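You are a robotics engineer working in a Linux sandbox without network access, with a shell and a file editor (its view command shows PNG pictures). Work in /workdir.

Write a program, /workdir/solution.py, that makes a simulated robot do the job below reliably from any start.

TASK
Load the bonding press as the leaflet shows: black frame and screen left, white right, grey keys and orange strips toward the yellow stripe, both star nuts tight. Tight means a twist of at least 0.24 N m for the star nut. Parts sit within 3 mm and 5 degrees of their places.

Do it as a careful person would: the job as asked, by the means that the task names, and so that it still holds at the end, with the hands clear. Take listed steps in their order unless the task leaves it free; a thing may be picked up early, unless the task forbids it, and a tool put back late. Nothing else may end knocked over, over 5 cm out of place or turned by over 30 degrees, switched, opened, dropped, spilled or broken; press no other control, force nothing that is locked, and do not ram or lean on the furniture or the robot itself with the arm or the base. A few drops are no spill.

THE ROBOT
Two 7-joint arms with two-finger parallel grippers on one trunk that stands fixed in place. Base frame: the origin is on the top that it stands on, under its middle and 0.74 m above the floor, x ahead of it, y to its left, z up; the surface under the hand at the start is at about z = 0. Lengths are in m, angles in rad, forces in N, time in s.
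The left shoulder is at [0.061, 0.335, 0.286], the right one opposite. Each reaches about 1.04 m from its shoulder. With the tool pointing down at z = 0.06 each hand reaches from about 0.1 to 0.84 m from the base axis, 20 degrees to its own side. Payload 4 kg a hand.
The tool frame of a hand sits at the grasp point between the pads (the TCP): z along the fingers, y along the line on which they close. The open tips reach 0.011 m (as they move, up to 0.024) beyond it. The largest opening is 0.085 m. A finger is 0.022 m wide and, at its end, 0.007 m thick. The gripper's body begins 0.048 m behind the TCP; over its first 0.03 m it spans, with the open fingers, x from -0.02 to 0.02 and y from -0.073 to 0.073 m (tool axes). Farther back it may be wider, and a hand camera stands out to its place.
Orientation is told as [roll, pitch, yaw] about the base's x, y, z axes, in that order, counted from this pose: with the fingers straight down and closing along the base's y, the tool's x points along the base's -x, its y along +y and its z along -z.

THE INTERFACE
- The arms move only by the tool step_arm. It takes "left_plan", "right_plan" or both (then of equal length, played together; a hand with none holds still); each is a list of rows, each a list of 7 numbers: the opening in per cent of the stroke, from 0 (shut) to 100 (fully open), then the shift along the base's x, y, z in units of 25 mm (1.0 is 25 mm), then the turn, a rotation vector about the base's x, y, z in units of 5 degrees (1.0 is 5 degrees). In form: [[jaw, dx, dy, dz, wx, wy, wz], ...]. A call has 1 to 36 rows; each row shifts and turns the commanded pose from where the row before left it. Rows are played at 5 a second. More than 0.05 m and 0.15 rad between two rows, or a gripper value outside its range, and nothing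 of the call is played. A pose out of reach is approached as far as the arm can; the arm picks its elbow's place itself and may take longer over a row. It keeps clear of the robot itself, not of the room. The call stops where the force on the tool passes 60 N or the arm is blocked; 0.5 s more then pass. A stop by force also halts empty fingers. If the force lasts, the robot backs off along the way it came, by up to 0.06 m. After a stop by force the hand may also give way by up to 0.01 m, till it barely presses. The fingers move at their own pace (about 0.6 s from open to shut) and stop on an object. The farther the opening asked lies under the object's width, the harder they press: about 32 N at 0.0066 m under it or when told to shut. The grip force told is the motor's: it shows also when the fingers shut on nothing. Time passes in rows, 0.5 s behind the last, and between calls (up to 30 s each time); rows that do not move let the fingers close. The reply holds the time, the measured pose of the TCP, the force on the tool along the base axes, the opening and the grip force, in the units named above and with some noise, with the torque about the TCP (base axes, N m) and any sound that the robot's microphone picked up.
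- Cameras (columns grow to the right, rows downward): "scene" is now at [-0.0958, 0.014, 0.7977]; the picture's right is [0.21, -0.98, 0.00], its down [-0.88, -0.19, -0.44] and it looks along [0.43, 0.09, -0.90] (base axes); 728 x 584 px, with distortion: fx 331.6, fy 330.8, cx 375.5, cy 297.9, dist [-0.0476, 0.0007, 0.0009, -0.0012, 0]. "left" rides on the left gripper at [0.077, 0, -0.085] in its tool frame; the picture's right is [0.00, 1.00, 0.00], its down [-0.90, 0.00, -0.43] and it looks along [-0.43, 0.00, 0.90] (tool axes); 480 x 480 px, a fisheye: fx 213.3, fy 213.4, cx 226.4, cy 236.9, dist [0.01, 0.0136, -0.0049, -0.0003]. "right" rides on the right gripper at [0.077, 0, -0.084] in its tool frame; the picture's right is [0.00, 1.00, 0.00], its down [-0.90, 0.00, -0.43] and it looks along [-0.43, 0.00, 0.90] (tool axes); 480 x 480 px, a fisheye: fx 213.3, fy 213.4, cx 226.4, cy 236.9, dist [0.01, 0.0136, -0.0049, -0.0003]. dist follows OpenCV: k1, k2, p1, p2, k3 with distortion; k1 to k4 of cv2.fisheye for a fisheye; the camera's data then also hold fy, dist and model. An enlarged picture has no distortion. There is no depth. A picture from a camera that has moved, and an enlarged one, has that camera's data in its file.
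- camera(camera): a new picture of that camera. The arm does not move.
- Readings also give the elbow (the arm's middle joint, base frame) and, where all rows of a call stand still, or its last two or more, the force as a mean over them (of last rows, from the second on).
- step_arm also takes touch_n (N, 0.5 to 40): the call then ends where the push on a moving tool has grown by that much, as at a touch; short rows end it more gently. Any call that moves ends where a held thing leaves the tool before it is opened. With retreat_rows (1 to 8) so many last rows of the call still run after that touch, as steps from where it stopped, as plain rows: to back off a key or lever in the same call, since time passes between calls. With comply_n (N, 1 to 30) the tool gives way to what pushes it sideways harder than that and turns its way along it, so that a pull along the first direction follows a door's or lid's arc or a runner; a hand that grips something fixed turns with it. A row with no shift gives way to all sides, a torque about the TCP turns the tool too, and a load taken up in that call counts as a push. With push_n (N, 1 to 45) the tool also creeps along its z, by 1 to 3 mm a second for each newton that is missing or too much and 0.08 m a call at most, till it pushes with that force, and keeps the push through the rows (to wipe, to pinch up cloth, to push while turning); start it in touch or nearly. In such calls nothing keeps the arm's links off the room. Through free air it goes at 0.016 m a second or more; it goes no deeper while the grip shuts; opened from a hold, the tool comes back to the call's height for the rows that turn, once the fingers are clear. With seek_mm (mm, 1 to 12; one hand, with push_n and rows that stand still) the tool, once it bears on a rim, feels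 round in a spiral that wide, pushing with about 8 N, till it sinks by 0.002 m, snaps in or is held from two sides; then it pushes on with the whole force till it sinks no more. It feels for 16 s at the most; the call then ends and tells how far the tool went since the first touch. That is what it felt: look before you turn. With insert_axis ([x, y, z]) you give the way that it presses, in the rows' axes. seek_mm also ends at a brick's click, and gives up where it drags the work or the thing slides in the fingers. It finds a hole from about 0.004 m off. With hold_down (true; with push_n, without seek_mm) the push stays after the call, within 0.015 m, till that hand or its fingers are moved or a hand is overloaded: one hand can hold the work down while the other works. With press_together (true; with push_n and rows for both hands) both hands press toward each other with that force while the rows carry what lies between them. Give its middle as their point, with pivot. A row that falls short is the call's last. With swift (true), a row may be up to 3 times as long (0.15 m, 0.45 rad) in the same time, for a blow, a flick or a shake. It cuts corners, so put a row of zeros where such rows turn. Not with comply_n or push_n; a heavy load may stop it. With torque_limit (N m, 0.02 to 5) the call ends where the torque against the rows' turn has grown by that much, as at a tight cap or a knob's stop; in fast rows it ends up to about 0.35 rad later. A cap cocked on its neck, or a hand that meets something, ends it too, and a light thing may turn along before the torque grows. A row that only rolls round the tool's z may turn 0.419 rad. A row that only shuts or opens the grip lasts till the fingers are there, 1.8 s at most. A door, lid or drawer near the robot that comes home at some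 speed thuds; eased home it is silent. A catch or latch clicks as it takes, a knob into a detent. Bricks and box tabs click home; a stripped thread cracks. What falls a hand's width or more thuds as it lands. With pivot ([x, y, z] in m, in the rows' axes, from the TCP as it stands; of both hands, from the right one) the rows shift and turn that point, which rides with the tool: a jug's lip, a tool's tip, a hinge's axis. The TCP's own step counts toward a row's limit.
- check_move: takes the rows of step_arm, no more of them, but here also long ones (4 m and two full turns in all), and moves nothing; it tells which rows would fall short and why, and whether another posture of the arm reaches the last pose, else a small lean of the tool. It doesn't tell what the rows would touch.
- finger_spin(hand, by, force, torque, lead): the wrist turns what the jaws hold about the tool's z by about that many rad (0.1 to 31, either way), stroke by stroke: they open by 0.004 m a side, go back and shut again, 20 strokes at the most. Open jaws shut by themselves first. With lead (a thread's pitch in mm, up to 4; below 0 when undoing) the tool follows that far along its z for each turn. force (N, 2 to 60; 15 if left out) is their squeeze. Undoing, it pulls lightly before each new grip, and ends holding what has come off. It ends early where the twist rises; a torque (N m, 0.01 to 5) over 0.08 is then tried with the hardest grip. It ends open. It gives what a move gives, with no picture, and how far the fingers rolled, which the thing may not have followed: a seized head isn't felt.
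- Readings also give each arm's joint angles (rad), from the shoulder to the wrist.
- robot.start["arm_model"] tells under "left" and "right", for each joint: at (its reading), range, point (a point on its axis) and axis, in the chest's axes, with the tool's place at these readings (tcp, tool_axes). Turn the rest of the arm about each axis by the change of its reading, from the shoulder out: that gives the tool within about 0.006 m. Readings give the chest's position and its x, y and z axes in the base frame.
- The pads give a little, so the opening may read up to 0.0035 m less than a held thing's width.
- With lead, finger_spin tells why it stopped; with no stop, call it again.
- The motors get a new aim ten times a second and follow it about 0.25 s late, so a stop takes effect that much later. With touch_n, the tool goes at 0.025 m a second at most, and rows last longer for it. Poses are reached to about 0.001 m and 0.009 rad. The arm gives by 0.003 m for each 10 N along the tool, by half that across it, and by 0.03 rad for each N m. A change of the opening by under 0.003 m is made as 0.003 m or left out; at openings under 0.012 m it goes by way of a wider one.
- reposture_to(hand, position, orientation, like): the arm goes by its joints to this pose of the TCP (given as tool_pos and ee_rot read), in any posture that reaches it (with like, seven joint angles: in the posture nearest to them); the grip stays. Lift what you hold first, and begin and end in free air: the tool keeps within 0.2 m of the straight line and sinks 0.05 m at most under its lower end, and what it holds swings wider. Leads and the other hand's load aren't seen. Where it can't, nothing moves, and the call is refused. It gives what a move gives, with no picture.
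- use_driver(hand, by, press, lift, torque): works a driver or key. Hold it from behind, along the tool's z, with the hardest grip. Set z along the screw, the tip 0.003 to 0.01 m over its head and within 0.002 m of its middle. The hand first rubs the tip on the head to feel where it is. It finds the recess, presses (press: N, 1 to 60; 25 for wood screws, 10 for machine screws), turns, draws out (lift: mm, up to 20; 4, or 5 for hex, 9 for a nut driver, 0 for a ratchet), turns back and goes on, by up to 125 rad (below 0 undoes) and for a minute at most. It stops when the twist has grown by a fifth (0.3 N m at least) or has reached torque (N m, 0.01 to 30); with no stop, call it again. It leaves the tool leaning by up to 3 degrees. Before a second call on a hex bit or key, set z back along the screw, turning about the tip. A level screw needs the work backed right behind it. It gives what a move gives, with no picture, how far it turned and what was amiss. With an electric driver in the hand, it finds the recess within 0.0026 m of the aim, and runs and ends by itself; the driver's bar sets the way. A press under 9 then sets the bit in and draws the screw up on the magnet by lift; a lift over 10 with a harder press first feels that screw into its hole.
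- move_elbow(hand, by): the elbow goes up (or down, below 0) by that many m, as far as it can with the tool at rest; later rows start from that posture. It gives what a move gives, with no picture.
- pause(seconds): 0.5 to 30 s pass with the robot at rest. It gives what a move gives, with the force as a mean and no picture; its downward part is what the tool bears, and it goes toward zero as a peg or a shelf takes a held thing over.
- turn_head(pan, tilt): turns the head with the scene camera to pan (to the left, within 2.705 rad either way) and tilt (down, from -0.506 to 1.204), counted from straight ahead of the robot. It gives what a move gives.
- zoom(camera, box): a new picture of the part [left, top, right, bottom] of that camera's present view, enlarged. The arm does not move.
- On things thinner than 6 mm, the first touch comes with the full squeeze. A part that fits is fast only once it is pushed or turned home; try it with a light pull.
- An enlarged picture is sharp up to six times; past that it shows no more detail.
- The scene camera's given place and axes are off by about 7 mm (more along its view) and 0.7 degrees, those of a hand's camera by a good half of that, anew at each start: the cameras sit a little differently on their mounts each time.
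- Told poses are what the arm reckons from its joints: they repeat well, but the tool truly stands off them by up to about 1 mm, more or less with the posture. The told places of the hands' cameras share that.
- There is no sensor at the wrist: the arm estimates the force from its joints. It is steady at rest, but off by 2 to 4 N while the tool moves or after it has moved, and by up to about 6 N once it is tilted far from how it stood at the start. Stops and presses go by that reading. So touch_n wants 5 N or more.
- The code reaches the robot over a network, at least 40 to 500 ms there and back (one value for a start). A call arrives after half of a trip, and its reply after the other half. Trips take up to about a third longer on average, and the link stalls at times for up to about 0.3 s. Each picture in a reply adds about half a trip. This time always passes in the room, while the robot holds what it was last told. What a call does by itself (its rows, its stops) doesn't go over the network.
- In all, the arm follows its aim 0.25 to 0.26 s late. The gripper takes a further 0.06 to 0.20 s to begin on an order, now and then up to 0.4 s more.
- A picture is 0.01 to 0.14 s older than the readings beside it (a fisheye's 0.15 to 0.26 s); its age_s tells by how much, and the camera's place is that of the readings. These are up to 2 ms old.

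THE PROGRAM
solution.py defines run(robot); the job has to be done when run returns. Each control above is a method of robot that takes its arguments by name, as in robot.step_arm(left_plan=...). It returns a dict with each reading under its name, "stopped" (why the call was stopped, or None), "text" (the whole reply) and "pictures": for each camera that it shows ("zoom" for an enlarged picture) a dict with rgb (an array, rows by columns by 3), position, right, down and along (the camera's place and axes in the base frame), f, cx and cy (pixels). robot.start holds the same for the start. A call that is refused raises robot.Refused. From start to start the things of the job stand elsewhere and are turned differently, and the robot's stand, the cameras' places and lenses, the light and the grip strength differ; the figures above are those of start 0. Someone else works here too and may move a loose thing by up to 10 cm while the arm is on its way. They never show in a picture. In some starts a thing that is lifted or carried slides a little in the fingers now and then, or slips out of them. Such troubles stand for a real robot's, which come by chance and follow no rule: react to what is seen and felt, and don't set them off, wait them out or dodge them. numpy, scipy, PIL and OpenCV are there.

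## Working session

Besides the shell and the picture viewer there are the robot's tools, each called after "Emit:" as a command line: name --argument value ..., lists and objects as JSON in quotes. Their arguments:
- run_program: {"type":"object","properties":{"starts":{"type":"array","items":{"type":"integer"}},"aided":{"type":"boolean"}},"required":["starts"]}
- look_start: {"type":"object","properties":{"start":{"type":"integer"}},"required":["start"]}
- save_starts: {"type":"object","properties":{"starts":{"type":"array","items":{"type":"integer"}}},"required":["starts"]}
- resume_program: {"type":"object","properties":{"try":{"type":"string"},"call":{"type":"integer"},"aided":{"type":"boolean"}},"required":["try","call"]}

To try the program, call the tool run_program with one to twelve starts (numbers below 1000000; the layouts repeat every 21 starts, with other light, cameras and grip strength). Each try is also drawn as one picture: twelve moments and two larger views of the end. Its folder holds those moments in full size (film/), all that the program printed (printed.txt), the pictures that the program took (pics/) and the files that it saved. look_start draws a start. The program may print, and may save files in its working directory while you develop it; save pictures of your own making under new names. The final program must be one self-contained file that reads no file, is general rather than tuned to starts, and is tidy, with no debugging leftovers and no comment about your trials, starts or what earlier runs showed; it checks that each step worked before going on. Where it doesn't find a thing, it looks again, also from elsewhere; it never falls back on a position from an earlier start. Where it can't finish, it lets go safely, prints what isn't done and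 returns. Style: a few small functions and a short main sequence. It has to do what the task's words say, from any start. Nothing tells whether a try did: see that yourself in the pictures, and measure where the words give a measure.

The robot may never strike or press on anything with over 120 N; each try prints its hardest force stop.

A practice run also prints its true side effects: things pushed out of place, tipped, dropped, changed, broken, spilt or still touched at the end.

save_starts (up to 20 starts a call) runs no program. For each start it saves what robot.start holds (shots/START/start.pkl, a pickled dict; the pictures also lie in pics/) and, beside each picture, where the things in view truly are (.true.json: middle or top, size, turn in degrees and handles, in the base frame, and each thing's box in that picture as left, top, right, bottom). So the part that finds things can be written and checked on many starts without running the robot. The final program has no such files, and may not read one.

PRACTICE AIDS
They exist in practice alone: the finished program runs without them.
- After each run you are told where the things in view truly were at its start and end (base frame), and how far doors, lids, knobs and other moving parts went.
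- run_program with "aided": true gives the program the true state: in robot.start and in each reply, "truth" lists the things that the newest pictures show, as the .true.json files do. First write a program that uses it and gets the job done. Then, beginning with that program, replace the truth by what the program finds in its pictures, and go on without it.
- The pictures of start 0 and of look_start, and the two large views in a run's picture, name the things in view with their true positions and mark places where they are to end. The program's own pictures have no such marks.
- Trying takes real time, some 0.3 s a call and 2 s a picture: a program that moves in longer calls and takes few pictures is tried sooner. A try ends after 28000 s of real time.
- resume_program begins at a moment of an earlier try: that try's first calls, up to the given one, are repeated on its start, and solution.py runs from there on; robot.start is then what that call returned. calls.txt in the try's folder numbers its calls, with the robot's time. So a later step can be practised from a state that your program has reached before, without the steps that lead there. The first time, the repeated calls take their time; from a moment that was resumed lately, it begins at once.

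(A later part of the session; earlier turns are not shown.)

```bash
cd /workdir && cat build.sh && wc -l src/*.py dev.py && cat src/a_geom.py src/b_parts.py src/c_vision.py
```

```text
#!/bin/bash
cd /workdir
python3 - "$@" <<'P'
import glob,sys
parts=[open(f).read().strip('\n') for f in sorted(glob.glob('src/[a-z]_*.py'))]
s='\n\n\n'.join(parts)+'\n'
open('core.py','w').write(s)
for extra in sys.argv[1:]:
    s+='\n\n'+open(extra).read()
open('solution.py','w').write(s)
P
   56 src/a_geom.py
  104 src/b_parts.py
  159 src/c_vision.py
  171 src/d_arm.py
  356 src/e_job.py
   62 dev.py
  908 total
"""Loads the bonding press in the leaflet's order: moulds, frames, screens, pads, blocks, bar, nuts.

Lengths are in mm and angles in degrees, except where the robot is spoken to. Poses are 4 x 4
matrices in the base frame. A part's origin is the middle of its underside and its x runs along
it, away from the keys or the orange strip; the press's x points away from the yellow stripe.
"""
import itertools
from dataclasses import dataclass, field

import cv2
import numpy as np
from numpy.linalg import inv, norm
from scipy.optimize import least_squares
from scipy.spatial.transform import Rotation


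# ---------------------------------------------------------------- poses

def pose(x=0, y=0, z=0, yaw=0, pitch=0, roll=0):
    T = np.eye(4)
    T[:3, :3] = Rotation.from_euler("xyz", [roll, pitch, yaw], degrees=True).as_matrix()
    T[:3, 3] = x, y, z
    return T


def unpose(T):
    """x, y, z, yaw, pitch, roll of a pose."""
    return np.r_[T[:3, 3], Rotation.from_matrix(T[:3, :3]).as_euler("xyz", degrees=True)[::-1]]


def apply(T, points):
    return np.asarray(points, float) @ T[:3, :3].T + T[:3, 3]


def raised(T, dz):
    return pose(z=dz) @ T


def wrap(angle, period=360):
    return (angle + period / 2) % period - period / 2


def apart(A, B):
    """Distance between two poses as seen from above."""
    return norm(A[:2, 3] - B[:2, 3])


def lean(T):
    return np.degrees(np.arccos(min(1, abs(T[2, 2]))))


def corners(box):
    return np.array(list(itertools.product(*np.reshape(box, (3, 2)))), float)


DOWN = pose(pitch=180)
# ---------------------------------------------------------------- the parts

LIGHT, DARK, EITHER = (1 / 3, 1 / 3, 1 / 3), (-1 / 3, -1 / 3, -1 / 3), (0, 0, 0)
GREEN, RED, BLUE, AMBER = (-.5, 1, -.5), (1, -.5, -.5), (-.7, 0, .7), (.6, .1, -.7)
NOT_GREEN = (.5, -1, .5)


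def side(a, b, z, tone, drop=0, step=4):
    """Samples of an edge that has the part on its left: rows of point, outward normal, height
    of the face below the edge, and the tone by which the inside differs from the outside."""
    a, b = np.array(a, float), np.array(b, float)
    n = max(2, round(norm(b - a) / step))
    dx, dy = (b - a) / norm(b - a)
    return [[*(a + (b - a) * (i + .5) / n), z, dy, -dx, 0, drop, *tone] for i in range(n)]


def rect(x0, x1, y0, y1, z, tone, drop=0, step=4, trim=1):
    ends = [((x0 + trim, y0), (x1 - trim, y0)), ((x1, y0 + trim), (x1, y1 - trim)),
            ((x1 - trim, y1), (x0 + trim, y1)), ((x0, y1 - trim), (x0, y0 + trim))]
    return [row for a, b in ends if np.dot(np.subtract(b, a), np.subtract(b, a)) > 1
            for row in side(a, b, z, tone, drop, step)]


def ring(x, y, r, z, tone, n=12, drop=0, lobe=0):
    a = (np.arange(n) + .5) * 2 * np.pi / n
    radius, slope = r + lobe * np.cos(6 * a), -6 * lobe * np.sin(6 * a)
    out = a - np.arctan2(slope, radius)
    return [[x + q * np.cos(b), y + q * np.sin(b), z, np.cos(c), np.sin(c), 0, drop, *tone]
            for q, b, c in zip(radius, a, out)]


def fourfold(rows):
    """The rows together with their mirror images in x and y."""
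    return [list(np.multiply(row, [sx, sy, 1, sx, sy, 1, 1, 1, 1, 1]))
            for sx in (1, -1) for sy in (1, -1) for row in rows]


def frame_edges(white):
    return (rect(-56.2, -44.2, -18, 18, 5, AMBER, step=2.5)
            + rect(-40, 40, -21, 21, 5, DARK if white else LIGHT)
            + ring(50, 13.5, 5.4, 5, DARK if white else LIGHT)
            + (rect(-61.5, 61.5, -29, 29, 6.4, LIGHT, 6.4, step=10, trim=8) if white else []))


def screen_edges(white):
    marks = DARK if white else LIGHT
    return ([row for y in (-16, 0, 16) for row in rect(-54.5, -48.5, y - 4.5, y + 4.5, 4, marks, step=2)]
            + side((56, -11), (56, 11), 4, marks, step=3) + side((54.8, 11), (54.8, -11), 4, marks, step=3)
            + rect(-43, 45, -25, 25, 4, DARK if white else EITHER, step=6)
            + rect(-60, 60, -27.5, 27.5, 4, LIGHT if white else EITHER, 4, step=8, trim=6))


@dataclass(eq=False)
class Kind:
    """What the program knows about one kind of thing."""
    name: str
    edges: list
    boxes: list                 # its solid, as x0, x1, y0, y1, z0, z1
    turn: float = 360           # the smallest turn that leaves it looking the same
    coarse: float = 3           # size of the features by which it is spotted
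    contrast: float = .15       # the least that its edges usually show
    store: float = 0            # height of its underside where it is kept
    width: float = 0            # across the place where it is gripped
    tips: float = 0             # height of the fingertips over its underside in the grip
    seat: float = 0             # height of its underside in the press
    entry: float = 0            # how far over the seat it first meets the press
    hull: np.ndarray = field(init=False)

    def __post_init__(self):
        self.edges = np.array(self.edges, float)
        self.hull = np.vstack([corners(box) for box in self.boxes])


POST, NEST = 123, 52
PRESS = Kind("press",
             rect(-83, -73, -130, 130, 14, AMBER, step=3) + rect(-85, 85, -140, 140, 14, EITHER, step=6)
             + fourfold(ring(60, 126, 4.5, 14, EITHER)),
             [(-85, 85, -140, 140, 0, 14)]
             + [(-r, r, y - r, y + r, 0, top) for y in (POST, -POST) for r, top in ((8, 57), (4, 86))])
MOULD = Kind("mould",
             fourfold(side((36, 28), (0, 28), 9, GREEN, 9) + side((68, 36), (41, 36), 27, GREEN, 27)
                      + side((70, 13), (70, 35), 27, GREEN, 27) + side((70, 0), (70, 10), 9, GREEN, 9))
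             + ring(40, 0, 3.4, 9, NOT_GREEN, 16) + ring(-40, 0, 3.4, 9, NOT_GREEN, 16),
             [(-70, 70, -28, 28, 0, 9)]
             + [(*sorted((sx * x, sx * 70)), *sorted((sy * y, sy * 36)), 0, 27)
                for sx in (1, -1) for sy in (1, -1) for x, y in ((39, 29.5), (62, 12))],
             turn=180, coarse=4, contrast=.07, width=56, tips=2.5, seat=14, entry=6)
BLACK_FRAME, WHITE_FRAME = (
    Kind(name + " frame", frame_edges(name == "white"), [(-61.5, 61.5, -29, 29, 0, 5)],
         coarse=2, contrast=.18, store=14, width=58, tips=-2, seat=23, entry=18) for name in ("black", "white"))
BLACK_SCREEN, WHITE_SCREEN = (
    Kind(name + " screen", screen_edges(name == "white"), [(-60, 60, -27.5, 27.5, 0, 4)],
         coarse=1.5, contrast=.12, store=14, width=55, tips=.7, seat=28, entry=13) for name in ("black", "white"))
PAD = Kind("pad", rect(-61, 61, -28.5, 28.5, 5, RED, 5, step=3, trim=2), [(-61, 61, -28.5, 28.5, 0, 5)],
           turn=180, contrast=.25, store=14, width=57, tips=0, seat=32, entry=9)
BLOCK = Kind("block", rect(-61, 61, -28.5, 28.5, 6, BLUE, 6, step=3, trim=2),
             [(-61, 61, -28.5, 28.5, 0, 6), (-20, 20, -12, 12, 6, 20)],
             turn=180, width=24, tips=9, seat=37, entry=4)
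BAR = Kind("bar",
           rect(-137, 137, -12, 12, 12, EITHER, step=6) + rect(-137, 137, -12, 12, 12, DARK, 12, step=6)
           + ring(POST, 0, 5.2, 12, DARK, 20) + ring(-POST, 0, 5.2, 12, DARK, 20),
           [(-137, 137, -12, 12, 0, 12)], turn=180, width=24, tips=4, seat=57, entry=29)
NUT = Kind("nut", ring(0, 0, 16.5, 18.3, DARK, 72, drop=10, lobe=2) + ring(0, 0, 4.3, 19, DARK, 20),
           [(-16, 16, -16, 16, 0, 19)], turn=60, contrast=.25, width=33, tips=7, seat=69, entry=17)
# ---------------------------------------------------------------- seeing

FLAT = (30, 30, .3, 15, .05, .05)       # leeway of a fit: x, y, z, yaw, pitch, roll
FREE = (10, 10, 10, 8, 8, 8)


class View:
    """A picture with its camera's pose and the solids that may stand in its way."""

    def __init__(self, picture, T=None, solids=()):
        self.lens, self.solids = picture, list(solids)
        self.rgb = cv2.GaussianBlur(picture["rgb"].astype(np.float32), (0, 0), .7)
        self.T = told_camera(picture) if T is None else T

    def project(self, points):
        p, c = self.lens, apply(inv(self.T), points)
        xy = c[:, :2] / np.maximum(c[:, 2:], 1)
        r = norm(xy, axis=1, keepdims=True) + 1e-9
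        k = p.get("dist")
        if p.get("model") == "fisheye":
            t = np.arctan(r)
            xy = xy / r * t * np.polyval([*k[::-1], 1], np.minimum(t, 1.3) ** 2)
        elif k is not None:
            swap = xy[:, ::-1] * xy
            xy = (xy * np.polyval([k[4], k[1], k[0], 1], np.minimum(r, 1.8) ** 2)
                  + 2 * swap * [k[2], k[3]] + (r ** 2 + 2 * xy ** 2) * [k[3], k[2]])
        return xy * [p["f"], p.get("fy", p["f"])] + [p["cx"], p["cy"]]

    def inside(self, uv, margin=4):
        h, w = self.rgb.shape[:2]
        ok = np.all((uv > margin) & (uv < [w - margin, h - margin]), axis=1)
        if self.lens.get("model") == "fisheye":
            ok &= norm(uv - [self.lens["cx"], self.lens["cy"]], axis=1) < .49 * w - margin
        return ok

    def hidden(self, points, solids=()):
        out = np.zeros(len(points), bool)
        for T, box in [*self.solids, *solids]:
            eye = apply(inv(T), self.T[:3, 3])
            ray = apply(inv(T), points) - eye + 1e-9
            t = (np.reshape(box, (3, 2)).T[:, None] - eye) / ray
            enter, leave = t.min(0).max(1), t.max(0).min(1)
            out |= (enter < leave) & (leave > 0) & (enter < .99)
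        return out

    def sample(self, uv):
        uv = uv.astype(np.float32)
        return cv2.remap(self.rgb, uv[..., 0], uv[..., 1], cv2.INTER_LINEAR, borderMode=cv2.BORDER_REPLICATE)

    def plan(self, area, z, cell):
        """The area (x0, x1, y0, y1) at height z as seen from above, and which cells are in sight."""
        x, y = np.meshgrid(np.arange(*area[:2], cell), np.arange(*area[2:], cell), indexing="ij")
        points = np.c_[x.ravel(), y.ravel(), np.full(x.size, z)]
        uv = self.project(points)
        return self.sample(uv.reshape(*x.shape, 2)), self.inside(uv).reshape(x.shape)


def told_camera(picture):
    T = np.eye(4)
    T[:3, :3] = Rotation.from_matrix(np.c_[picture["right"], picture["down"], picture["along"]]).as_matrix()
    T[:3, 3] = np.multiply(picture["position"], 1000)
    return T


def solid(kind, T):
    return [(T, box) for box in kind.boxes]


def find_edges(view, kind, T, reach):
    """Looks within reach of each edge sample in sight for the edge in the picture. Gives the
    samples, their directions and offsets in pixels, pixels per mm and the edges' strengths."""
    points, out, drop, tone = np.split(kind.edges, [3, 6, 7], axis=1)
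    facing = np.sum((apply(inv(T), view.T[:3, 3]) - points) * out, axis=1, keepdims=True) > 0
    points = points - facing * drop * [0, 0, 1]
    uv = view.project(apply(T, points))
    ok = view.inside(uv) & ~view.hidden(apply(T, points + .5 * out + [0, 0, .3]), solid(kind, T))
    if not ok.any():
        return None
    points, out, tone, uv = points[ok], out[ok], tone[ok], uv[ok]
    along = view.project(apply(T, points + .1 * np.cross([0, 0, 1], out))) - uv
    scale = norm(along, axis=1) * 10
    along /= norm(along, axis=1, keepdims=True)
    across = along[:, ::-1] * [1, -1]
    across *= np.sign(np.sum(across * (view.project(apply(T, points + .1 * out)) - uv), axis=1))[:, None]
    pitch = np.maximum(reach * scale, 2.5) / 10
    steps = np.arange(-12, 13) * pitch[:, None]
    profile = np.mean([view.sample((uv + s * along * np.minimum(scale, 4)[:, None])[:, None]
                                   + steps[..., None] * across[:, None]) for s in (-.6, -.3, 0, .3, .6)], axis=0)
    jump = (profile[:, :-2] - profile[:, 2:]) / (profile.mean((1, 2)) + 25)[:, None, None]
    signed = np.einsum("nsc,nc->ns", jump, tone)
    answer = np.where(tone.any(axis=1)[:, None], signed, norm(jump, axis=2) / 1.7)
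    answer /= np.minimum(pitch, 1)[:, None]
    peak = (answer[:, 1:-1] >= answer[:, :-2]) & (answer[:, 1:-1] > answer[:, 2:])
    merit = np.sqrt(np.maximum(answer[:, 1:-1], 0)) * peak * np.exp(-(np.arange(-10, 11) / 12) ** 2)
    rows, best = np.arange(len(uv)), merit.argmax(1) + 1
    a, b, c = (answer[rows, best + d] for d in (-1, 0, 1))
    offset = (best - 11 + np.clip((a - c) / (2 * np.minimum(a - 2 * b + c, -1e-9)), -1, 1)) * pitch
    return points, across, offset, scale, np.where(merit.max(1) > 0, b, 0)


def fit(views, kind, start, leeway=FLAT, reach=5):
    """Draws the pose onto the edges in the pictures. Gives it with the share of edges that match."""
    x, leeway = np.zeros(6), np.array(leeway, float)
    for reach in np.geomspace(reach, .6, 7):
        T = start @ pose(*x)
        nudged = [start @ pose(*(x + d)) for d in np.eye(6) * .01]
        found = []
        for view in views:
            edges = find_edges(view, kind, T, reach)
            if edges:
                points, across, offset, scale, strength = edges
                uv = view.project(apply(T, points))
                J = np.transpose([np.sum((view.project(apply(N, points)) - uv) * across, 1) * 100 for N in nudged])
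                found.append(np.c_[J, offset, scale, strength])
        if sum(map(len, found)) < .15 * len(kind.edges):
            return start, 0
        J, (offset, scale, strength) = np.vstack(found)[:, :6], np.vstack(found)[:, 6:].T
        step = np.zeros(6)
        for spread in (1, .6, .4, .3):
            miss = (offset - J @ step) / np.maximum(spread * reach * scale, .5)
            weight = strength ** 2 / (strength ** 2 + kind.contrast ** 2) / (1 + miss ** 2) ** 2
            step = np.linalg.solve((J.T * weight) @ J + np.diag(leeway ** -2.), (J.T * weight) @ offset - x / leeway ** 2)
        x += step
    match = (abs(offset - J @ step) < np.maximum(.8, .3 * scale)) * np.clip(2 * strength / kind.contrast - 1, 0, 1)
    return start @ pose(*x), match.sum() / max(len(match), .5 * len(kind.edges))


def spot(view, kind, area, z, count=4):
    """The likeliest poses of a thing that lies flat at height z within the area."""
    cell = min(kind.coarse, 2.5)
    reach = np.abs(kind.hull[:, :2]).max()
    pad = int(norm(kind.hull[:, :2], axis=1).max() / cell) + 3
    origin = np.array(area[::2]) - pad * cell
    wide = np.add(area, np.array([-1, 1, -1, 1]) * pad * cell)
    rgb, seen = view.plan(wide, z + np.median(kind.edges[:, 2] - kind.edges[:, 6] / 2), cell)
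    level = cv2.GaussianBlur(np.log(rgb + 25), (0, 0), .8 * kind.coarse / cell)
    gx, gy = (g * seen[..., None] * kind.coarse / cell for g in np.gradient(level, axis=(0, 1)))
    edges = kind.edges[kind.edges[:, 7:].any(axis=1)]
    edges = edges[np.linspace(0, len(edges) - 1, 70).astype(int)]
    answers, (h, w) = {}, np.subtract(seen.shape, 2 * pad)
    best, best_yaw = np.zeros((h, w), np.int16), np.zeros((h, w))
    for yaw in np.linspace(0, kind.turn, int(kind.turn * reach / 100 / kind.coarse), endpoint=False):
        turn, total = pose(yaw=yaw), np.zeros((h, w), np.int16)
        for (i, j, _), (nx, ny, _), tone in zip(np.rint(apply(turn, edges[:, :3]) / cell).astype(int) + pad,
                                                apply(turn, edges[:, 3:6]), edges[:, 7:]):
            key = (round(np.arctan2(ny, nx) * 8 / np.pi) % 16, *tone)
            if key not in answers:
                a = key[0] * np.pi / 8
                g = -(gx * np.float32(np.cos(a)) + gy * np.float32(np.sin(a))) @ tone.astype(np.float32)
                answers[key] = (100 * g / (abs(g) + .08)).astype(np.int16)
            total += answers[key][i:i + h, j:j + w]
        better = total > best
        best[better], best_yaw[better] = total[better], yaw
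    poses = []
    for _ in range(count):
        i, j = np.unravel_index(best.argmax(), best.shape)
        poses.append(pose(*(origin + (np.array([i, j]) + pad) * cell), z, best_yaw[i, j]))
        cv2.circle(best, (int(j), int(i)), int(20 / cell), 0, -1)
    return poses
```

```bash
cd /workdir && cat src/d_arm.py
```

```text
# ---------------------------------------------------------------- an arm

STROKE, TRAVEL = 85.3, 135              # the largest opening; height of the tool on its ways
UPPER, FORE, HAND = 420.8, 314.3, 309.5


def tip_reach(opening):
    """How far the fingertips stand out past the tool's origin."""
    return 25 - .00269 * (opening - 16) ** 2


def hand_solid(T, opening):
    half, tip = opening / 2, tip_reach(opening)
    finger = [(-11, 11, half, half + 7.5, tip - 38, tip), (-9, 9, half, half + 14, tip - 44, tip - 8),
              (-20, 20, half - 8, half + 10, -80, tip - 43), (-14, 14, half, half + 33, tip - 75, tip - 43)]
    mirrored = [(x0, x1, -y1, -y0, z0, z1) for x0, x1, y0, y1, z0, z1 in finger]
    body = [(-20, 20, -70, 70, -100, tip - 75), (-64, 40, -38, 38, -140, -66), (-48, 48, -48, 48, -360, -140),
            (60, 102, -18, 18, -125, -87), (40, 88, -47, 47, -200, -135)]
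    return [(T, box) for box in finger + mirrored + body]


def gap(these, those):
    """The least distance between two sets of boxes, below 0 where they overlap."""
    def widest(a, b):
        points = np.array([apply(T, corners(box)) for T, box in b])
        local = np.array([apply(inv(T), points) for T, _ in a])
        limits = np.reshape([box for _, box in a], (-1, 1, 3, 2))
        return np.maximum(local.min(2) - limits[..., 1], limits[..., 0] - local.max(2)).max(2)
    return np.maximum(widest(these, those), widest(those, these).T).min()


class Arm:
    def __init__(self, robot, name):
        self.robot, self.name, self.sign = robot, name, 1 if name == "left" else -1
        start = robot.start
        points = np.array(start["arm_model"][name]["point"]) + start["chest position"]
        self.shoulder = np.r_[points[0, :2], points[1, 2]] * 1000
        self.aim, self.opening = None, STROKE
        self.take(start)
        self.mount = inv(self.T) @ told_camera(robot.camera(camera=name)["pictures"][name])

    def take(self, reply):
        """Notes a reply's readings. Tells whether the call ran to its end."""
        roll, pitch, yaw = np.degrees(reply[self.name + "_ee_rot"])
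        self.T = pose(*np.multiply(reply[self.name + "_tool_pos"], 1000), yaw, pitch, roll) @ DOWN
        self.joints = np.array(reply[self.name + "_joint angles"])
        self.width = reply[self.name + "_grip_width"] * 1000
        self.squeeze = reply[self.name + "_gripper_force"]
        self.reply = reply
        off = np.inf if self.aim is None else np.abs(unpose(inv(self.aim) @ self.T) / [.7, .7, .7, .45, .45, .45]).max()
        if off > 1:
            self.aim = self.T
        return not reply["stopped"]

    def wrist(self, T):
        return T[:3, 3] - HAND * T[:3, 2] - self.shoulder

    def posture(self, T):
        """Joint angles for a tool pose with the elbow up, and how freely the arm moves there (0 to 1)."""
        w = self.wrist(T)
        bearing = np.arctan2(w[1], w[0])
        elbow = np.arccos(np.clip((w @ w - UPPER ** 2 - FORE ** 2) / (2 * UPPER * FORE), -1, 1))
        lift = np.arctan2(norm(w[:2]), w[2]) - np.arctan2(FORE * np.sin(elbow), UPPER + FORE * np.cos(elbow))
        W = Rotation.from_euler("ZY", [bearing, lift + elbow]).as_matrix().T @ T[:3, :3] * [-1, -1, 1]
        twist = np.arctan(W[1, 2] / (W[0, 2] + 1e-9))
        W = Rotation.from_euler("z", -twist).as_matrix() @ W
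        bend, roll = np.arctan2(W[0, 2], W[2, 2]), np.arctan2(W[1, 0], W[1, 1])
        s = self.sign
        room = min((2.5 - elbow) / .12, (elbow - .3) / .5, (2.92 - abs(roll)) / .4, (1.95 - abs(bend)) / .2,
                   (1.2 - abs(twist)) / .5, (2 - abs(bearing)) / .2, 1)
        return np.array([-s * bearing, lift, 0, elbow, s * twist, bend, s * roll]), room

    def play(self, poses, **options):
        """Runs the tool through the poses, one row each."""
        for first in range(0, len(poses), 36):
            rows = []
            for T in poses[first:first + 36]:
                turn = Rotation.from_matrix(T[:3, :3] @ self.aim[:3, :3].T).as_rotvec(degrees=True)
                rows.append([100 * self.opening / STROKE, *(T - self.aim)[:3, 3] / 25, *turn / 5])
                self.aim = T
            if not self.take(self.robot.step_arm(**{self.name + "_plan": np.array(rows).tolist()}, **options)):
                return False
        return True

    def line(self, goal, step=20, **options):
        """A straight move. Tells whether it got there."""
        start = self.aim
        turn = Rotation.from_matrix(goal[:3, :3] @ start[:3, :3].T).as_rotvec()
        n = int(max(norm((goal - start)[:3, 3]) / step, norm(turn) / .1)) + 1
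        poses = []
        for t in np.arange(1, n + 1) / n:
            T = start + t * (goal - start)
            T[:3, :3] = Rotation.from_rotvec(t * turn).as_matrix() @ start[:3, :3]
            poses.append(T)
        return self.play(poses, **options) and self.at(goal)

    def at(self, goal):
        off = unpose(inv(goal) @ self.T)
        return norm(off[:3]) < 4 and norm(off[3:]) < 2

    def way(self, start, goal):
        """Poses along a line that skirts the shoulder, turning the way round that the wrist allows."""
        def split(T):
            axis = np.cross([0, 0, -1], T[:3, 2])
            tilt = axis * np.radians(lean(T)) / max(norm(axis), 1e-9)
            upright = Rotation.from_rotvec(-tilt).as_matrix() @ T[:3, :3]
            w = self.wrist(T)
            swivel = (np.arctan2(-upright[1, 0], -upright[0, 0]) - np.arctan2(w[1], w[0])) % (2 * np.pi)
            return np.r_[w[:2], T[2, 3], tilt, swivel]
        a, b = split(start), split(goal)
        nearest = min(250, norm(a[:2]), norm(b[:2]))
        poses = [start]
        for t in np.linspace(0, 1, 301)[1:]:
            x, y, z, *tilt, swivel = a + t * (b - a)
            T = pose(yaw=np.degrees(np.arctan2(y, x) + swivel)) @ DOWN
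            T[:3, :3] = Rotation.from_rotvec(tilt).as_matrix() @ T[:3, :3]
            T[:2, 3] = np.multiply((x, y), max(1, nearest / np.hypot(x, y))) + self.shoulder[:2] + HAND * T[:2, 2]
            T[2, 3] = z
            step = inv(poses[-1]) @ T
            if t == 1 or norm(step[:3, 3]) > 28 or Rotation.from_matrix(step[:3, :3]).magnitude() > .11:
                poses.append(T)
        return poses[1:]

    def reposture(self, T):
        self.aim = T
        try:
            self.take(self.robot.reposture_to(
                hand=self.name, position=(T[:3, 3] / 1000).tolist(), like=self.posture(T)[0].tolist(),
                orientation=np.radians(unpose(T @ DOWN)[:2:-1]).tolist()))
        except self.robot.Refused:
            self.aim = self.T

    def travel(self, goal, height=TRAVEL):
        """Up, across and down to the goal. Tells whether it got there."""
        if self.aim[2, 3] < height - 1 and not self.line(raised(self.aim, height - self.aim[2, 3])):
            return False
        over = raised(goal, max(0, height - goal[2, 3]))
        if not self.play(self.way(self.aim, over)):
            return False
        if not self.at(over) or np.abs(self.joints - self.posture(over)[0]).max() > .6:
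            self.reposture(over)
        return self.at(over) and (over[2, 3] == goal[2, 3] or self.line(goal))

    def jaws(self, opening):
        self.opening = float(np.clip(opening, 0, STROKE))
        self.play([self.aim] * 3)

    def holds(self, kind):
        return self.squeeze > 4 and -5.5 < self.width - kind.width < 4.5

    def view(self, solids=(), zoom=None):
        """The hand camera's picture, or its enlargement around the points given as zoom."""
        self.take(self.robot.pause(seconds=.5))
        if zoom is None:
            picture = self.robot.camera(camera=self.name)["pictures"][self.name]
        else:
            picture = enlarge(self.robot, self.name, View(self.robot.start["pictures"][self.name], self.T @ self.mount), zoom)
        return View(picture, self.T @ self.mount, [*solids, *hand_solid(self.T, self.width)])


def enlarge(robot, camera, whole, points):
    uv, size = whole.project(points), np.array(whole.rgb.shape[1::-1])
    half = np.clip(np.max(np.ptp(uv, axis=0) / size) * .54, 1 / 12, .45) * size
    middle = np.clip((uv.min(0) + uv.max(0)) / 2, half, size - half)
    return robot.zoom(camera=camera, box=[int(v) for v in (*(middle - half), *(middle + half))])["pictures"]["zoom"]


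def surround(kind, T, margin):
    """The corners of a thing's outline, widened by the margin."""
    low, high = kind.hull.min(0) - [margin, margin, 0], kind.hull.max(0) + [margin, margin, 0]
    return apply(T, corners(np.c_[low, high]))
```

```bash
cd /workdir && cat src/e_job.py dev.py
```

```text
# ---------------------------------------------------------------- the bench

BENCH = (20, 520, -780, 780)
PITCH, TWIST = 1.25, .45                # of the studs' thread; to which the nuts are tightened


class GiveUp(Exception):
    pass


@dataclass(eq=False)
class Part:
    kind: Kind
    T: np.ndarray
    seated: bool = False


@dataclass
class Plan:
    cost: float
    arm: Arm
    grip: np.ndarray            # the tool's pose in the part's frame
    turn: float                 # added to the goal's yaw, for a part that fits either way round


class Bench:
    """The two arms and what they have seen."""

    def __init__(self, robot):
        self.robot, self.arms = robot, [Arm(robot, "left"), Arm(robot, "right")]
        self.press, self.parts = None, []
        self.fixed = [(pose(*arm.shoulder[:2]), (-50, 50, -50, 50, 0, 340)) for arm in self.arms]
        self.fixed.append((pose(), (-60, 55, -55, 55, 0, 800)))

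    def solids(self, but=None):
        return (solid(PRESS, self.press)
                + [box for part in self.parts if part is not but for box in solid(part.kind, part.T)])

    def park(self, arm):
        y = arm.sign * 420 if self.press is None else self.press[1, 3] + arm.sign * 490
        rest = pose(320, y, 250, 180) @ DOWN
        if not arm.at(rest) and not arm.travel(rest, 180):
            raise GiveUp(f"the {arm.name} arm can't get out of the way")

    def use(self, arm):
        for other in self.arms:
            if other is not arm:
                self.park(other)


def detect(bench, arm, kind, area=BENCH, heights=None, wide=None, want=2):
    """Loose things of a kind in the picture of a hand's camera, or of the head's if arm is None.
    Each one that is spotted is confirmed in an enlargement."""
    robot = bench.robot
    wide = wide or (arm.view() if arm else View(robot.camera(camera="scene")["pictures"]["scene"]))
    leeway = (30, 30, 4, 15, 1, 1) if arm else (30, 30, 10, 15, 1, 1)
    taken = [part.T for part in bench.parts if part.kind is kind and part.seated]
    guesses = [fit([wide], kind, T, leeway) for z in heights or [kind.store] for T in spot(wide, kind, area, z, 5)]
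    found = []
    for T, match in sorted(guesses, key=lambda guess: -guess[1])[:want + len(taken) + 3]:
        if match < .3 or len(found) == want or any(apart(T, other) < 25 for other in taken + found):
            continue
        points = surround(kind, T, 12)
        close = arm.view(zoom=points) if arm else View(enlarge(robot, "scene", wide, points))
        T, match = fit([close], kind, T, (10, 10, 5, 8, 3, 3), 4)
        if match > .6:
            found.append(T)
    return found


def find_press(bench):
    for pan in (0, .4, -.4):
        bench.robot.turn_head(pan=pan, tilt=1.1)
        for T in detect(bench, None, PRESS, (150, 420, -400, 400), want=1):
            x, y, _, yaw, _, _ = unpose(T)
            return pose(x, y, 0, yaw)
    raise GiveUp("the press wasn't found")


def calibrate(bench, arm):
    """Finds the press and the camera's true seat on the hand from three sides."""
    bench.use(arm)
    sights, middle = [], bench.press[:3, 3]
    bearing = np.degrees(np.arctan2(*(middle - arm.shoulder)[1::-1]))
    for swivel in (90, 180, 270, 135, 225):
        if len(sights) == 3 or not arm.travel(pose(*middle[:2], 190, bearing + swivel) @ pose(x=15) @ DOWN):
            continue
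        view = arm.view(zoom=surround(PRESS, bench.press, 10))
        near = np.repeat(middle[:2], 2) + [-40, 40, -40, 40]
        T, match = max((fit([view], PRESS, T, FREE) for T in spot(view, PRESS, near, 0, 2)), key=lambda f: f[1])
        if match > .6:
            sights.append((view, arm.T, view.project(apply(T, PRESS.edges[::8, :3]))))
    if len(sights) < 3:
        raise GiveUp(f"the {arm.name} camera doesn't show the press")

    def misses(x):
        points = apply(bench.press @ pose(*x[6:8], 0, x[8]), PRESS.edges[::8, :3])
        for view, tool, _ in sights:
            view.T = tool @ arm.mount @ pose(*x[:6])
        return np.concatenate([(view.project(points) - uv).ravel() for view, _, uv in sights] + [x[:3] / 4, x[3:6] / .4])

    x = least_squares(misses, np.zeros(9)).x
    arm.mount, bench.press = arm.mount @ pose(*x[:6]), bench.press @ pose(*x[6:8], 0, x[8])


def note(bench, kind, poses):
    """Enters what was seen; a part that is known already keeps its entry."""
    for T in poses:
        if not any(part.kind is kind and apart(part.T, T) < 30 for part in bench.parts):
            bench.parts.append(Part(kind, T))


def lookouts(bench):
    """Moves the hands to places from which they see the bench; the head looks last."""
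    y = bench.press[1, 3]
    for x, aside, swivel in ((300, 250, 180), (320, 490, 180), (330, 0, 180), (250, 520, 100), (380, 300, 260)):
        for arm in bench.arms:
            bench.use(arm)
            spot_y = y + arm.sign * aside
            bearing = np.degrees(np.arctan2(spot_y - arm.shoulder[1], x - arm.shoulder[0]))
            if arm.travel(pose(x, spot_y, 230, bearing + swivel) @ DOWN):
                yield arm
    bench.use(None)
    yield None


def survey(bench, needed):
    """Looks around until as many things of each kind are known as the list holds."""
    for arm in lookouts(bench):
        wide = arm.view() if arm else None
        for kind in dict.fromkeys(needed):
            if sum(part.kind is kind for part in bench.parts) < needed.count(kind):
                note(bench, kind, detect(bench, arm, kind, wide=wide, want=needed.count(kind)))
        if len(bench.parts) >= len(needed):
            return


def search(bench, kind, arm, near):
    """Looks again for a part that has left its place: around there first, then from elsewhere."""
    def places():
        if arm and arm.travel(raised(arm.aim, 210 - arm.aim[2, 3])):
            yield arm, np.repeat(near[:2, 3], 2) + [-170, 170, -170, 170]
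        for other in lookouts(bench):
            yield other, BENCH
    for eye, area in places():
        for T in detect(bench, eye, kind, area, sorted({0, 14, 30})):
            if not any(part.kind is kind and apart(part.T, T) < 30 for part in bench.parts):
                bench.parts.append(Part(kind, T))
                return bench.parts[-1]
    raise GiveUp(f"the {kind.name} wasn't found")


# ---------------------------------------------------------------- choosing a grip

def grips(kind, tilts):
    for yaw, tilt in itertools.product(range(0, 360, min(kind.turn, 180)), tilts):
        tips = pose(z=kind.tips + 11 * np.sin(np.radians(abs(tilt))), yaw=yaw + 30 * (kind is NUT), pitch=tilt)
        yield abs(tilt), tips @ pose(z=tip_reach(kind.width)) @ DOWN


def stance_cost(bench, arm, T, opening, solids):
    """What speaks against working at this tool pose; infinite where the arm can't."""
    room = min(arm.posture(T)[1], arm.posture(raised(T, TRAVEL - T[2, 3]))[1])
    across = arm.sign * (bench.press[1, 3] - T[1, 3])
    if room < 0 or across > 290:
        return np.inf
    hand = hand_solid(T, opening)
    body, things = gap(hand, bench.fixed), gap(hand, solids)
    if body < 12:
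        return np.inf
    points = np.vstack([apply(T, corners(box)) for _, box in hand])
    far_back = np.max(points[:, 0] - .5 * points[:, 2]) - 450
    return (12 * (1 - room) + max(across, 0) / 40 + max(40 - body, 0) / 2
            + 3 * max(1.5 - things, 0) + max(far_back, 0) / 2)


def choose(bench, part, goal, tilts=range(-40, 41, 5), failed=()):
    """The best arm and grip with which to take the part to the goal, or None."""
    kind, solids, plans = part.kind, bench.solids(but=part), []
    for arm, (tilt, grip) in itertools.product(bench.arms, grips(kind, tilts)):
        cost = tilt * (.8 if kind.store else .4) + stance_cost(bench, arm, part.T @ grip, kind.width + 10, solids)
        cost += 25 * sum(plan.arm is arm and np.allclose(plan.grip, grip) for plan in failed)
        for turn in range(0, 360, kind.turn) if cost < np.inf else ():
            end = goal @ pose(yaw=turn) @ grip
            swing = abs(arm.posture(end)[0][6] - arm.posture(part.T @ grip)[0][6])
            plans.append(Plan(cost + swing + stance_cost(bench, arm, end, kind.width + 6, solids), arm, grip, turn))
    best = min(plans, key=lambda plan: plan.cost, default=None)
    return best if best and best.cost < np.inf else None


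# ---------------------------------------------------------------- taking and setting down

def refit(views, kind, T, leeway, shifts):
    """Fits from the expected pose and, if that doesn't match, from the shifted ones."""
    best = fit(views, kind, T, leeway)
    for shift in shifts:
        if best[1] > .75:
            break
        best = max(best, fit(views, kind, T @ pose(*shift), leeway), key=lambda f: f[1])
    return best


def look_at(bench, arm, part):
    """Measures a part where it should be. Tells whether it is there."""
    kind = part.kind
    solids = [box for other in bench.parts if other.kind is MOULD and other is not part for box in solid(MOULD, other.T)[1:]]
    views = [arm.view(solids, None if kind is BAR else surround(kind, part.T, 14))]
    shifts = [(x, y, 0, yaw) for x, y, yaw in itertools.product((0, 7, -7), (0, 7, -7), (0, 8, -8))][1:]
    T, match = refit(views, kind, part.T, (10, 10, 4, 8, 3, 3), shifts)
    if match > .5:
        part.T = T
    return match > .5


def level(T, z):
    x, y, _, yaw, _, _ = unpose(T)
    return pose(x, y, z, yaw)


def pick(bench, part, plan):
    """Takes the part. Gives "held", "moved" if it wasn't where expected, or "missed"."""
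    arm, kind, expected = plan.arm, part.kind, part.T
    bench.use(arm)
    arm.opening = min(kind.width + 24, STROKE)
    if not arm.travel(raised(part.T @ plan.grip, 75)):
        return "missed"
    for clear in (kind.hull[:, 2].max() - kind.tips + 8, 0):
        if not look_at(bench, arm, part):
            return "gone"
        if apart(part.T, expected) > 12:
            return "moved"
        rest = min((0, 14), key=lambda z: abs(z - part.T[2, 3]))
        if abs(part.T[2, 3] - rest) < 2 and lean(part.T) < 2:
            part.T = level(part.T, rest)
        goal = part.T @ plan.grip
        if clear:
            arm.opening = kind.width + 10
            if not arm.line(raised(goal, clear), 4, touch_n=8):
                return "missed"
    arm.line(raised(goal, arm.aim[2, 3] - goal[2, 3] - 2))
    arm.line(goal, 1.5, touch_n=7)
    if arm.T[2, 3] - goal[2, 3] > 2:
        return "missed"
    arm.jaws(kind.width - 8)
    if not arm.holds(kind):
        arm.jaws(kind.width + 10)
        return "missed"
    return "held"


def in_hand(arm, kind, held):
    """Measures how the part lies in the fingers. Gives its pose in the tool's frame, or None."""
    views = [arm.view(zoom=surround(kind, arm.T @ held, 8))] + ([arm.view()] if kind is BAR else [])
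    shifts = [(x, 0, z, 0, pitch) for x, z, pitch in itertools.product((0, 6, -6), (0, -4), (0, 6, -6, 14, -14))][1:]
    T, match = refit(views, kind, arm.T @ held, (8, .7, 3, 4 if kind is NUT else .7, 5, 1), shifts)
    return inv(arm.T) @ T if match > .45 else None


def press_from(bench, arm, solids):
    """The press as this arm sees it from where it is now."""
    T, match = fit([arm.view(solids)], PRESS, bench.press, (2, 2, .7, .6, .1, .1), 2.5)
    return T if match > .4 else bench.press


def set_in(bench, arm, part, held, place):
    """Carries the held part over its place (in the press's frame) and lowers it until it bears.
    Tells whether it went down as far as it should."""
    kind, press = part.kind, bench.press
    lowest = (arm.T @ held)[2, 3] - arm.T[2, 3]
    if not arm.travel(raised(press @ place @ inv(held), kind.entry + 22), 100 - lowest):
        return False
    for nudge in ((0, 0), (0, 0), (1, 0), (-1, 0), (0, 1), (0, -1)):
        for clear in (5, 2):
            if not arm.holds(kind):
                return False
            seen = in_hand(arm, kind, held)
            held = held if seen is None else seen
            press = press_from(bench, arm, bench.solids(but=part)[1:] + solid(kind, arm.T @ held))
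            goal = press @ place @ pose(*nudge) @ inv(held)
            arm.line(raised(goal, kind.entry + clear), 5)
        arm.line(raised(goal, kind.entry - 6 if kind is NUT else -2), 1, touch_n=9)
        short = arm.T[2, 3] - goal[2, 3]
        print(kind.name, "stops", round(short, 1), "mm over its seat")
        part.T = arm.T @ held
        if not arm.holds(kind):
            return False
        if short < (kind.entry + 2 if kind is NUT else 2.5):
            return True
        arm.line(raised(goal, kind.entry + 8), 5)
    return False


def let_go(arm, kind):
    arm.jaws(kind.width + 6)
    arm.line(raised(arm.aim, 25), 5)
    arm.opening = min(kind.width + 24, STROKE)
    arm.line(raised(arm.aim, 45))


def tighten(arm):
    for _ in range(6):
        reply = arm.robot.finger_spin(hand=arm.name, by=31, force=15, torque=TWIST, lead=PITCH)
        arm.take(reply)
        print(reply["text"])
        if reply["stopped"]:
            return True
    return False


def install(bench, kind, side):
    """Brings one part to its place on the left (1) or right (-1) side of the press."""
    place = pose(0, 0, kind.seat, 90) if kind is BAR else pose(0, side * (POST if kind is NUT else NEST), kind.seat)
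    loose = [part for part in bench.parts if part.kind is kind and not part.seated]
    part = max(loose, key=lambda part: side * part.T[1, 3]) if loose else search(bench, kind, None, None)
    failed = []
    for _ in range(8):
        plan = choose(bench, part, bench.press @ place, [0] if kind is NUT else range(-40, 41, 5), failed)
        if plan is None:
            raise GiveUp(f"no arm reaches the {kind.name}")
        arm = plan.arm
        outcome = pick(bench, part, plan)
        if outcome == "held":
            down = set_in(bench, arm, part, inv(arm.T) @ part.T, place @ pose(yaw=plan.turn))
            if down and kind is NUT:
                tighten(arm)
            let_go(arm, kind)
            outcome = "set" if look_at(bench, arm, part) else "gone"
            off = unpose(inv(place @ pose(yaw=plan.turn)) @ inv(press_from(bench, arm, bench.solids()[1:])) @ part.T)
            print(kind.name, "lies", off.round(2))
            if outcome == "set" and down:
                part.seated = True
                return
        if outcome == "gone":
            bench.parts.remove(part)
            part = search(bench, kind, arm, part.T)
        elif outcome == "missed":
            failed.append(plan)
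    raise GiveUp(f"the {kind.name} can't be brought to its place")


STEPS = [(MOULD, 1), (MOULD, -1), (BLACK_FRAME, 1), (WHITE_FRAME, -1), (BLACK_SCREEN, 1), (WHITE_SCREEN, -1),
         (PAD, 1), (PAD, -1), (BLOCK, 1), (BLOCK, -1), (BAR, 0), (NUT, 1), (NUT, -1)]


def run(robot):
    bench = Bench(robot)
    for arm in bench.arms:
        arm.line(pose(min(arm.T[0, 3], 400), arm.T[1, 3], 340) @ DOWN)
        arm.reposture(pose(320, arm.sign * 420, 300, 180) @ DOWN)
    bench.press = find_press(bench)
    for arm in bench.arms:
        calibrate(bench, arm)
    survey(bench, [kind for kind, _ in STEPS])
    for kind, side in STEPS:
        install(bench, kind, side)
    bench.use(None)
# ---- development logging (not part of the final program)
import pickle as _pk, time as _tm, traceback as _tb, sys as _sys
np.set_printoptions(precision=2, suppress=True, linewidth=200)
_L = {"pics": [], "fits": []}
_now = [0.0, 0]
class _Proxy:
    def __init__(s, r): s._r = r; s.start = r.start; s.Refused = r.Refused
    def __getattr__(s, n):
        f = getattr(s._r, n)
        def call(**kw):
            try: r = f(**kw)
            except s._r.Refused as e:
                print("   REFUSED", n, e); raise
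            _now[1] += 1
            _now[0] = r.get("time_s", _now[0])
            if r.get("stopped") and "as much as was asked" not in r["stopped"]: print("   STOP", _now, n, r["stopped"][:230])
            for k in r:
                if "sound" in k or "heard" in k: print("   SOUND", _now, n, k, r[k])
                elif k not in _KEYS: _KEYS.add(k); print("   KEY", _now, k, str(r[k])[:200])
            return r
        return call
_KEYS = set()
_fit0 = fit
def fit(views, kind, start, leeway=FLAT, reach=5):
    T, q = _fit0(views, kind, start, leeway, reach)
    for v in views:
        if not hasattr(v, "idx"):
            v.idx = len(_L["pics"])
            _L["pics"].append(dict(lens={**v.lens, "rgb": cv2.imencode(".jpg", v.lens["rgb"], [1, 96, cv2.IMWRITE_JPEG_SAMPLING_FACTOR, cv2.IMWRITE_JPEG_SAMPLING_FACTOR_444])[1]}, T=v.T, solids=v.solids, call=_now[1]))
    f = _sys._getframe(1); who = []
    while f and len(who) < 4: who.append(f.f_code.co_name); f = f.f_back
    _L["fits"].append(dict(v=[v.idx for v in views], kind=kind.name, start=start, leeway=leeway, reach=reach, T=T, q=q, who=who, call=_now[1]))
    return T, q
def _show(x):
    if isinstance(x, np.ndarray) and x.shape == (4, 4): return str(unpose(x))
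    if isinstance(x, Plan): return f"<{x.arm.name} cost {x.cost:.0f} grip {unpose(x.grip @ DOWN)} turn {x.turn}>"
    if isinstance(x, Part): return f"<{x.kind.name} {unpose(x.T)}>"
    if isinstance(x, (Kind, Arm)): return x.name
    if isinstance(x, (list, tuple)): return "[" + ", ".join(map(_show, x)) + "]"
    return str(x)
def _trace(name, args=(), q=False):
    f = globals().get(name)
    if f is None: return
    def g(*a, **k):
        n = len(_L["fits"])
        r = f(*a, **k)
        qs = " q=%.2f/%d #%d" % (max(x["q"] for x in _L["fits"][n:]), len(_L["fits"]) - n, _L["fits"][-1]["v"][0]) if q and len(_L["fits"]) > n else ""
        if not (name == "detect" and not r): print(f" [{_now[1]}] {name}", *[_show(a[i]) for i in args], "->", _show(r) + qs)
        return r
    globals()[name] = g
for _n, _a, _q in [("detect", (1, 2), 1), ("choose", (1,), 0), ("look_at", (2,), 1), ("pick", (), 0), ("in_hand", (), 1), ("press_from", (), 1), ("set_in", (), 0), ("search", (1,), 0), ("tighten", (), 0)]: _trace(_n, _a, _q)
_cal0 = calibrate
def calibrate(bench, arm):
    m = arm.mount; _cal0(bench, arm); print("calibrated", arm.name, unpose(inv(m) @ arm.mount), unpose(bench.press), [round(f["q"], 2) for f in _L["fits"][-6:]])
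_run0 = run
def run(robot):
    t = _tm.time(); _KEYS.update(robot.start)
    try: _run0(_Proxy(robot))
    except Exception: print("CRASH", _tb.format_exc())
    _pk.dump(_L, open("log.pkl", "wb"))
    print("END", _now, "real %.0f s" % (_tm.time() - t), "cpu %.0f" % _tm.process_time())
    print("\n" * 1500)
```

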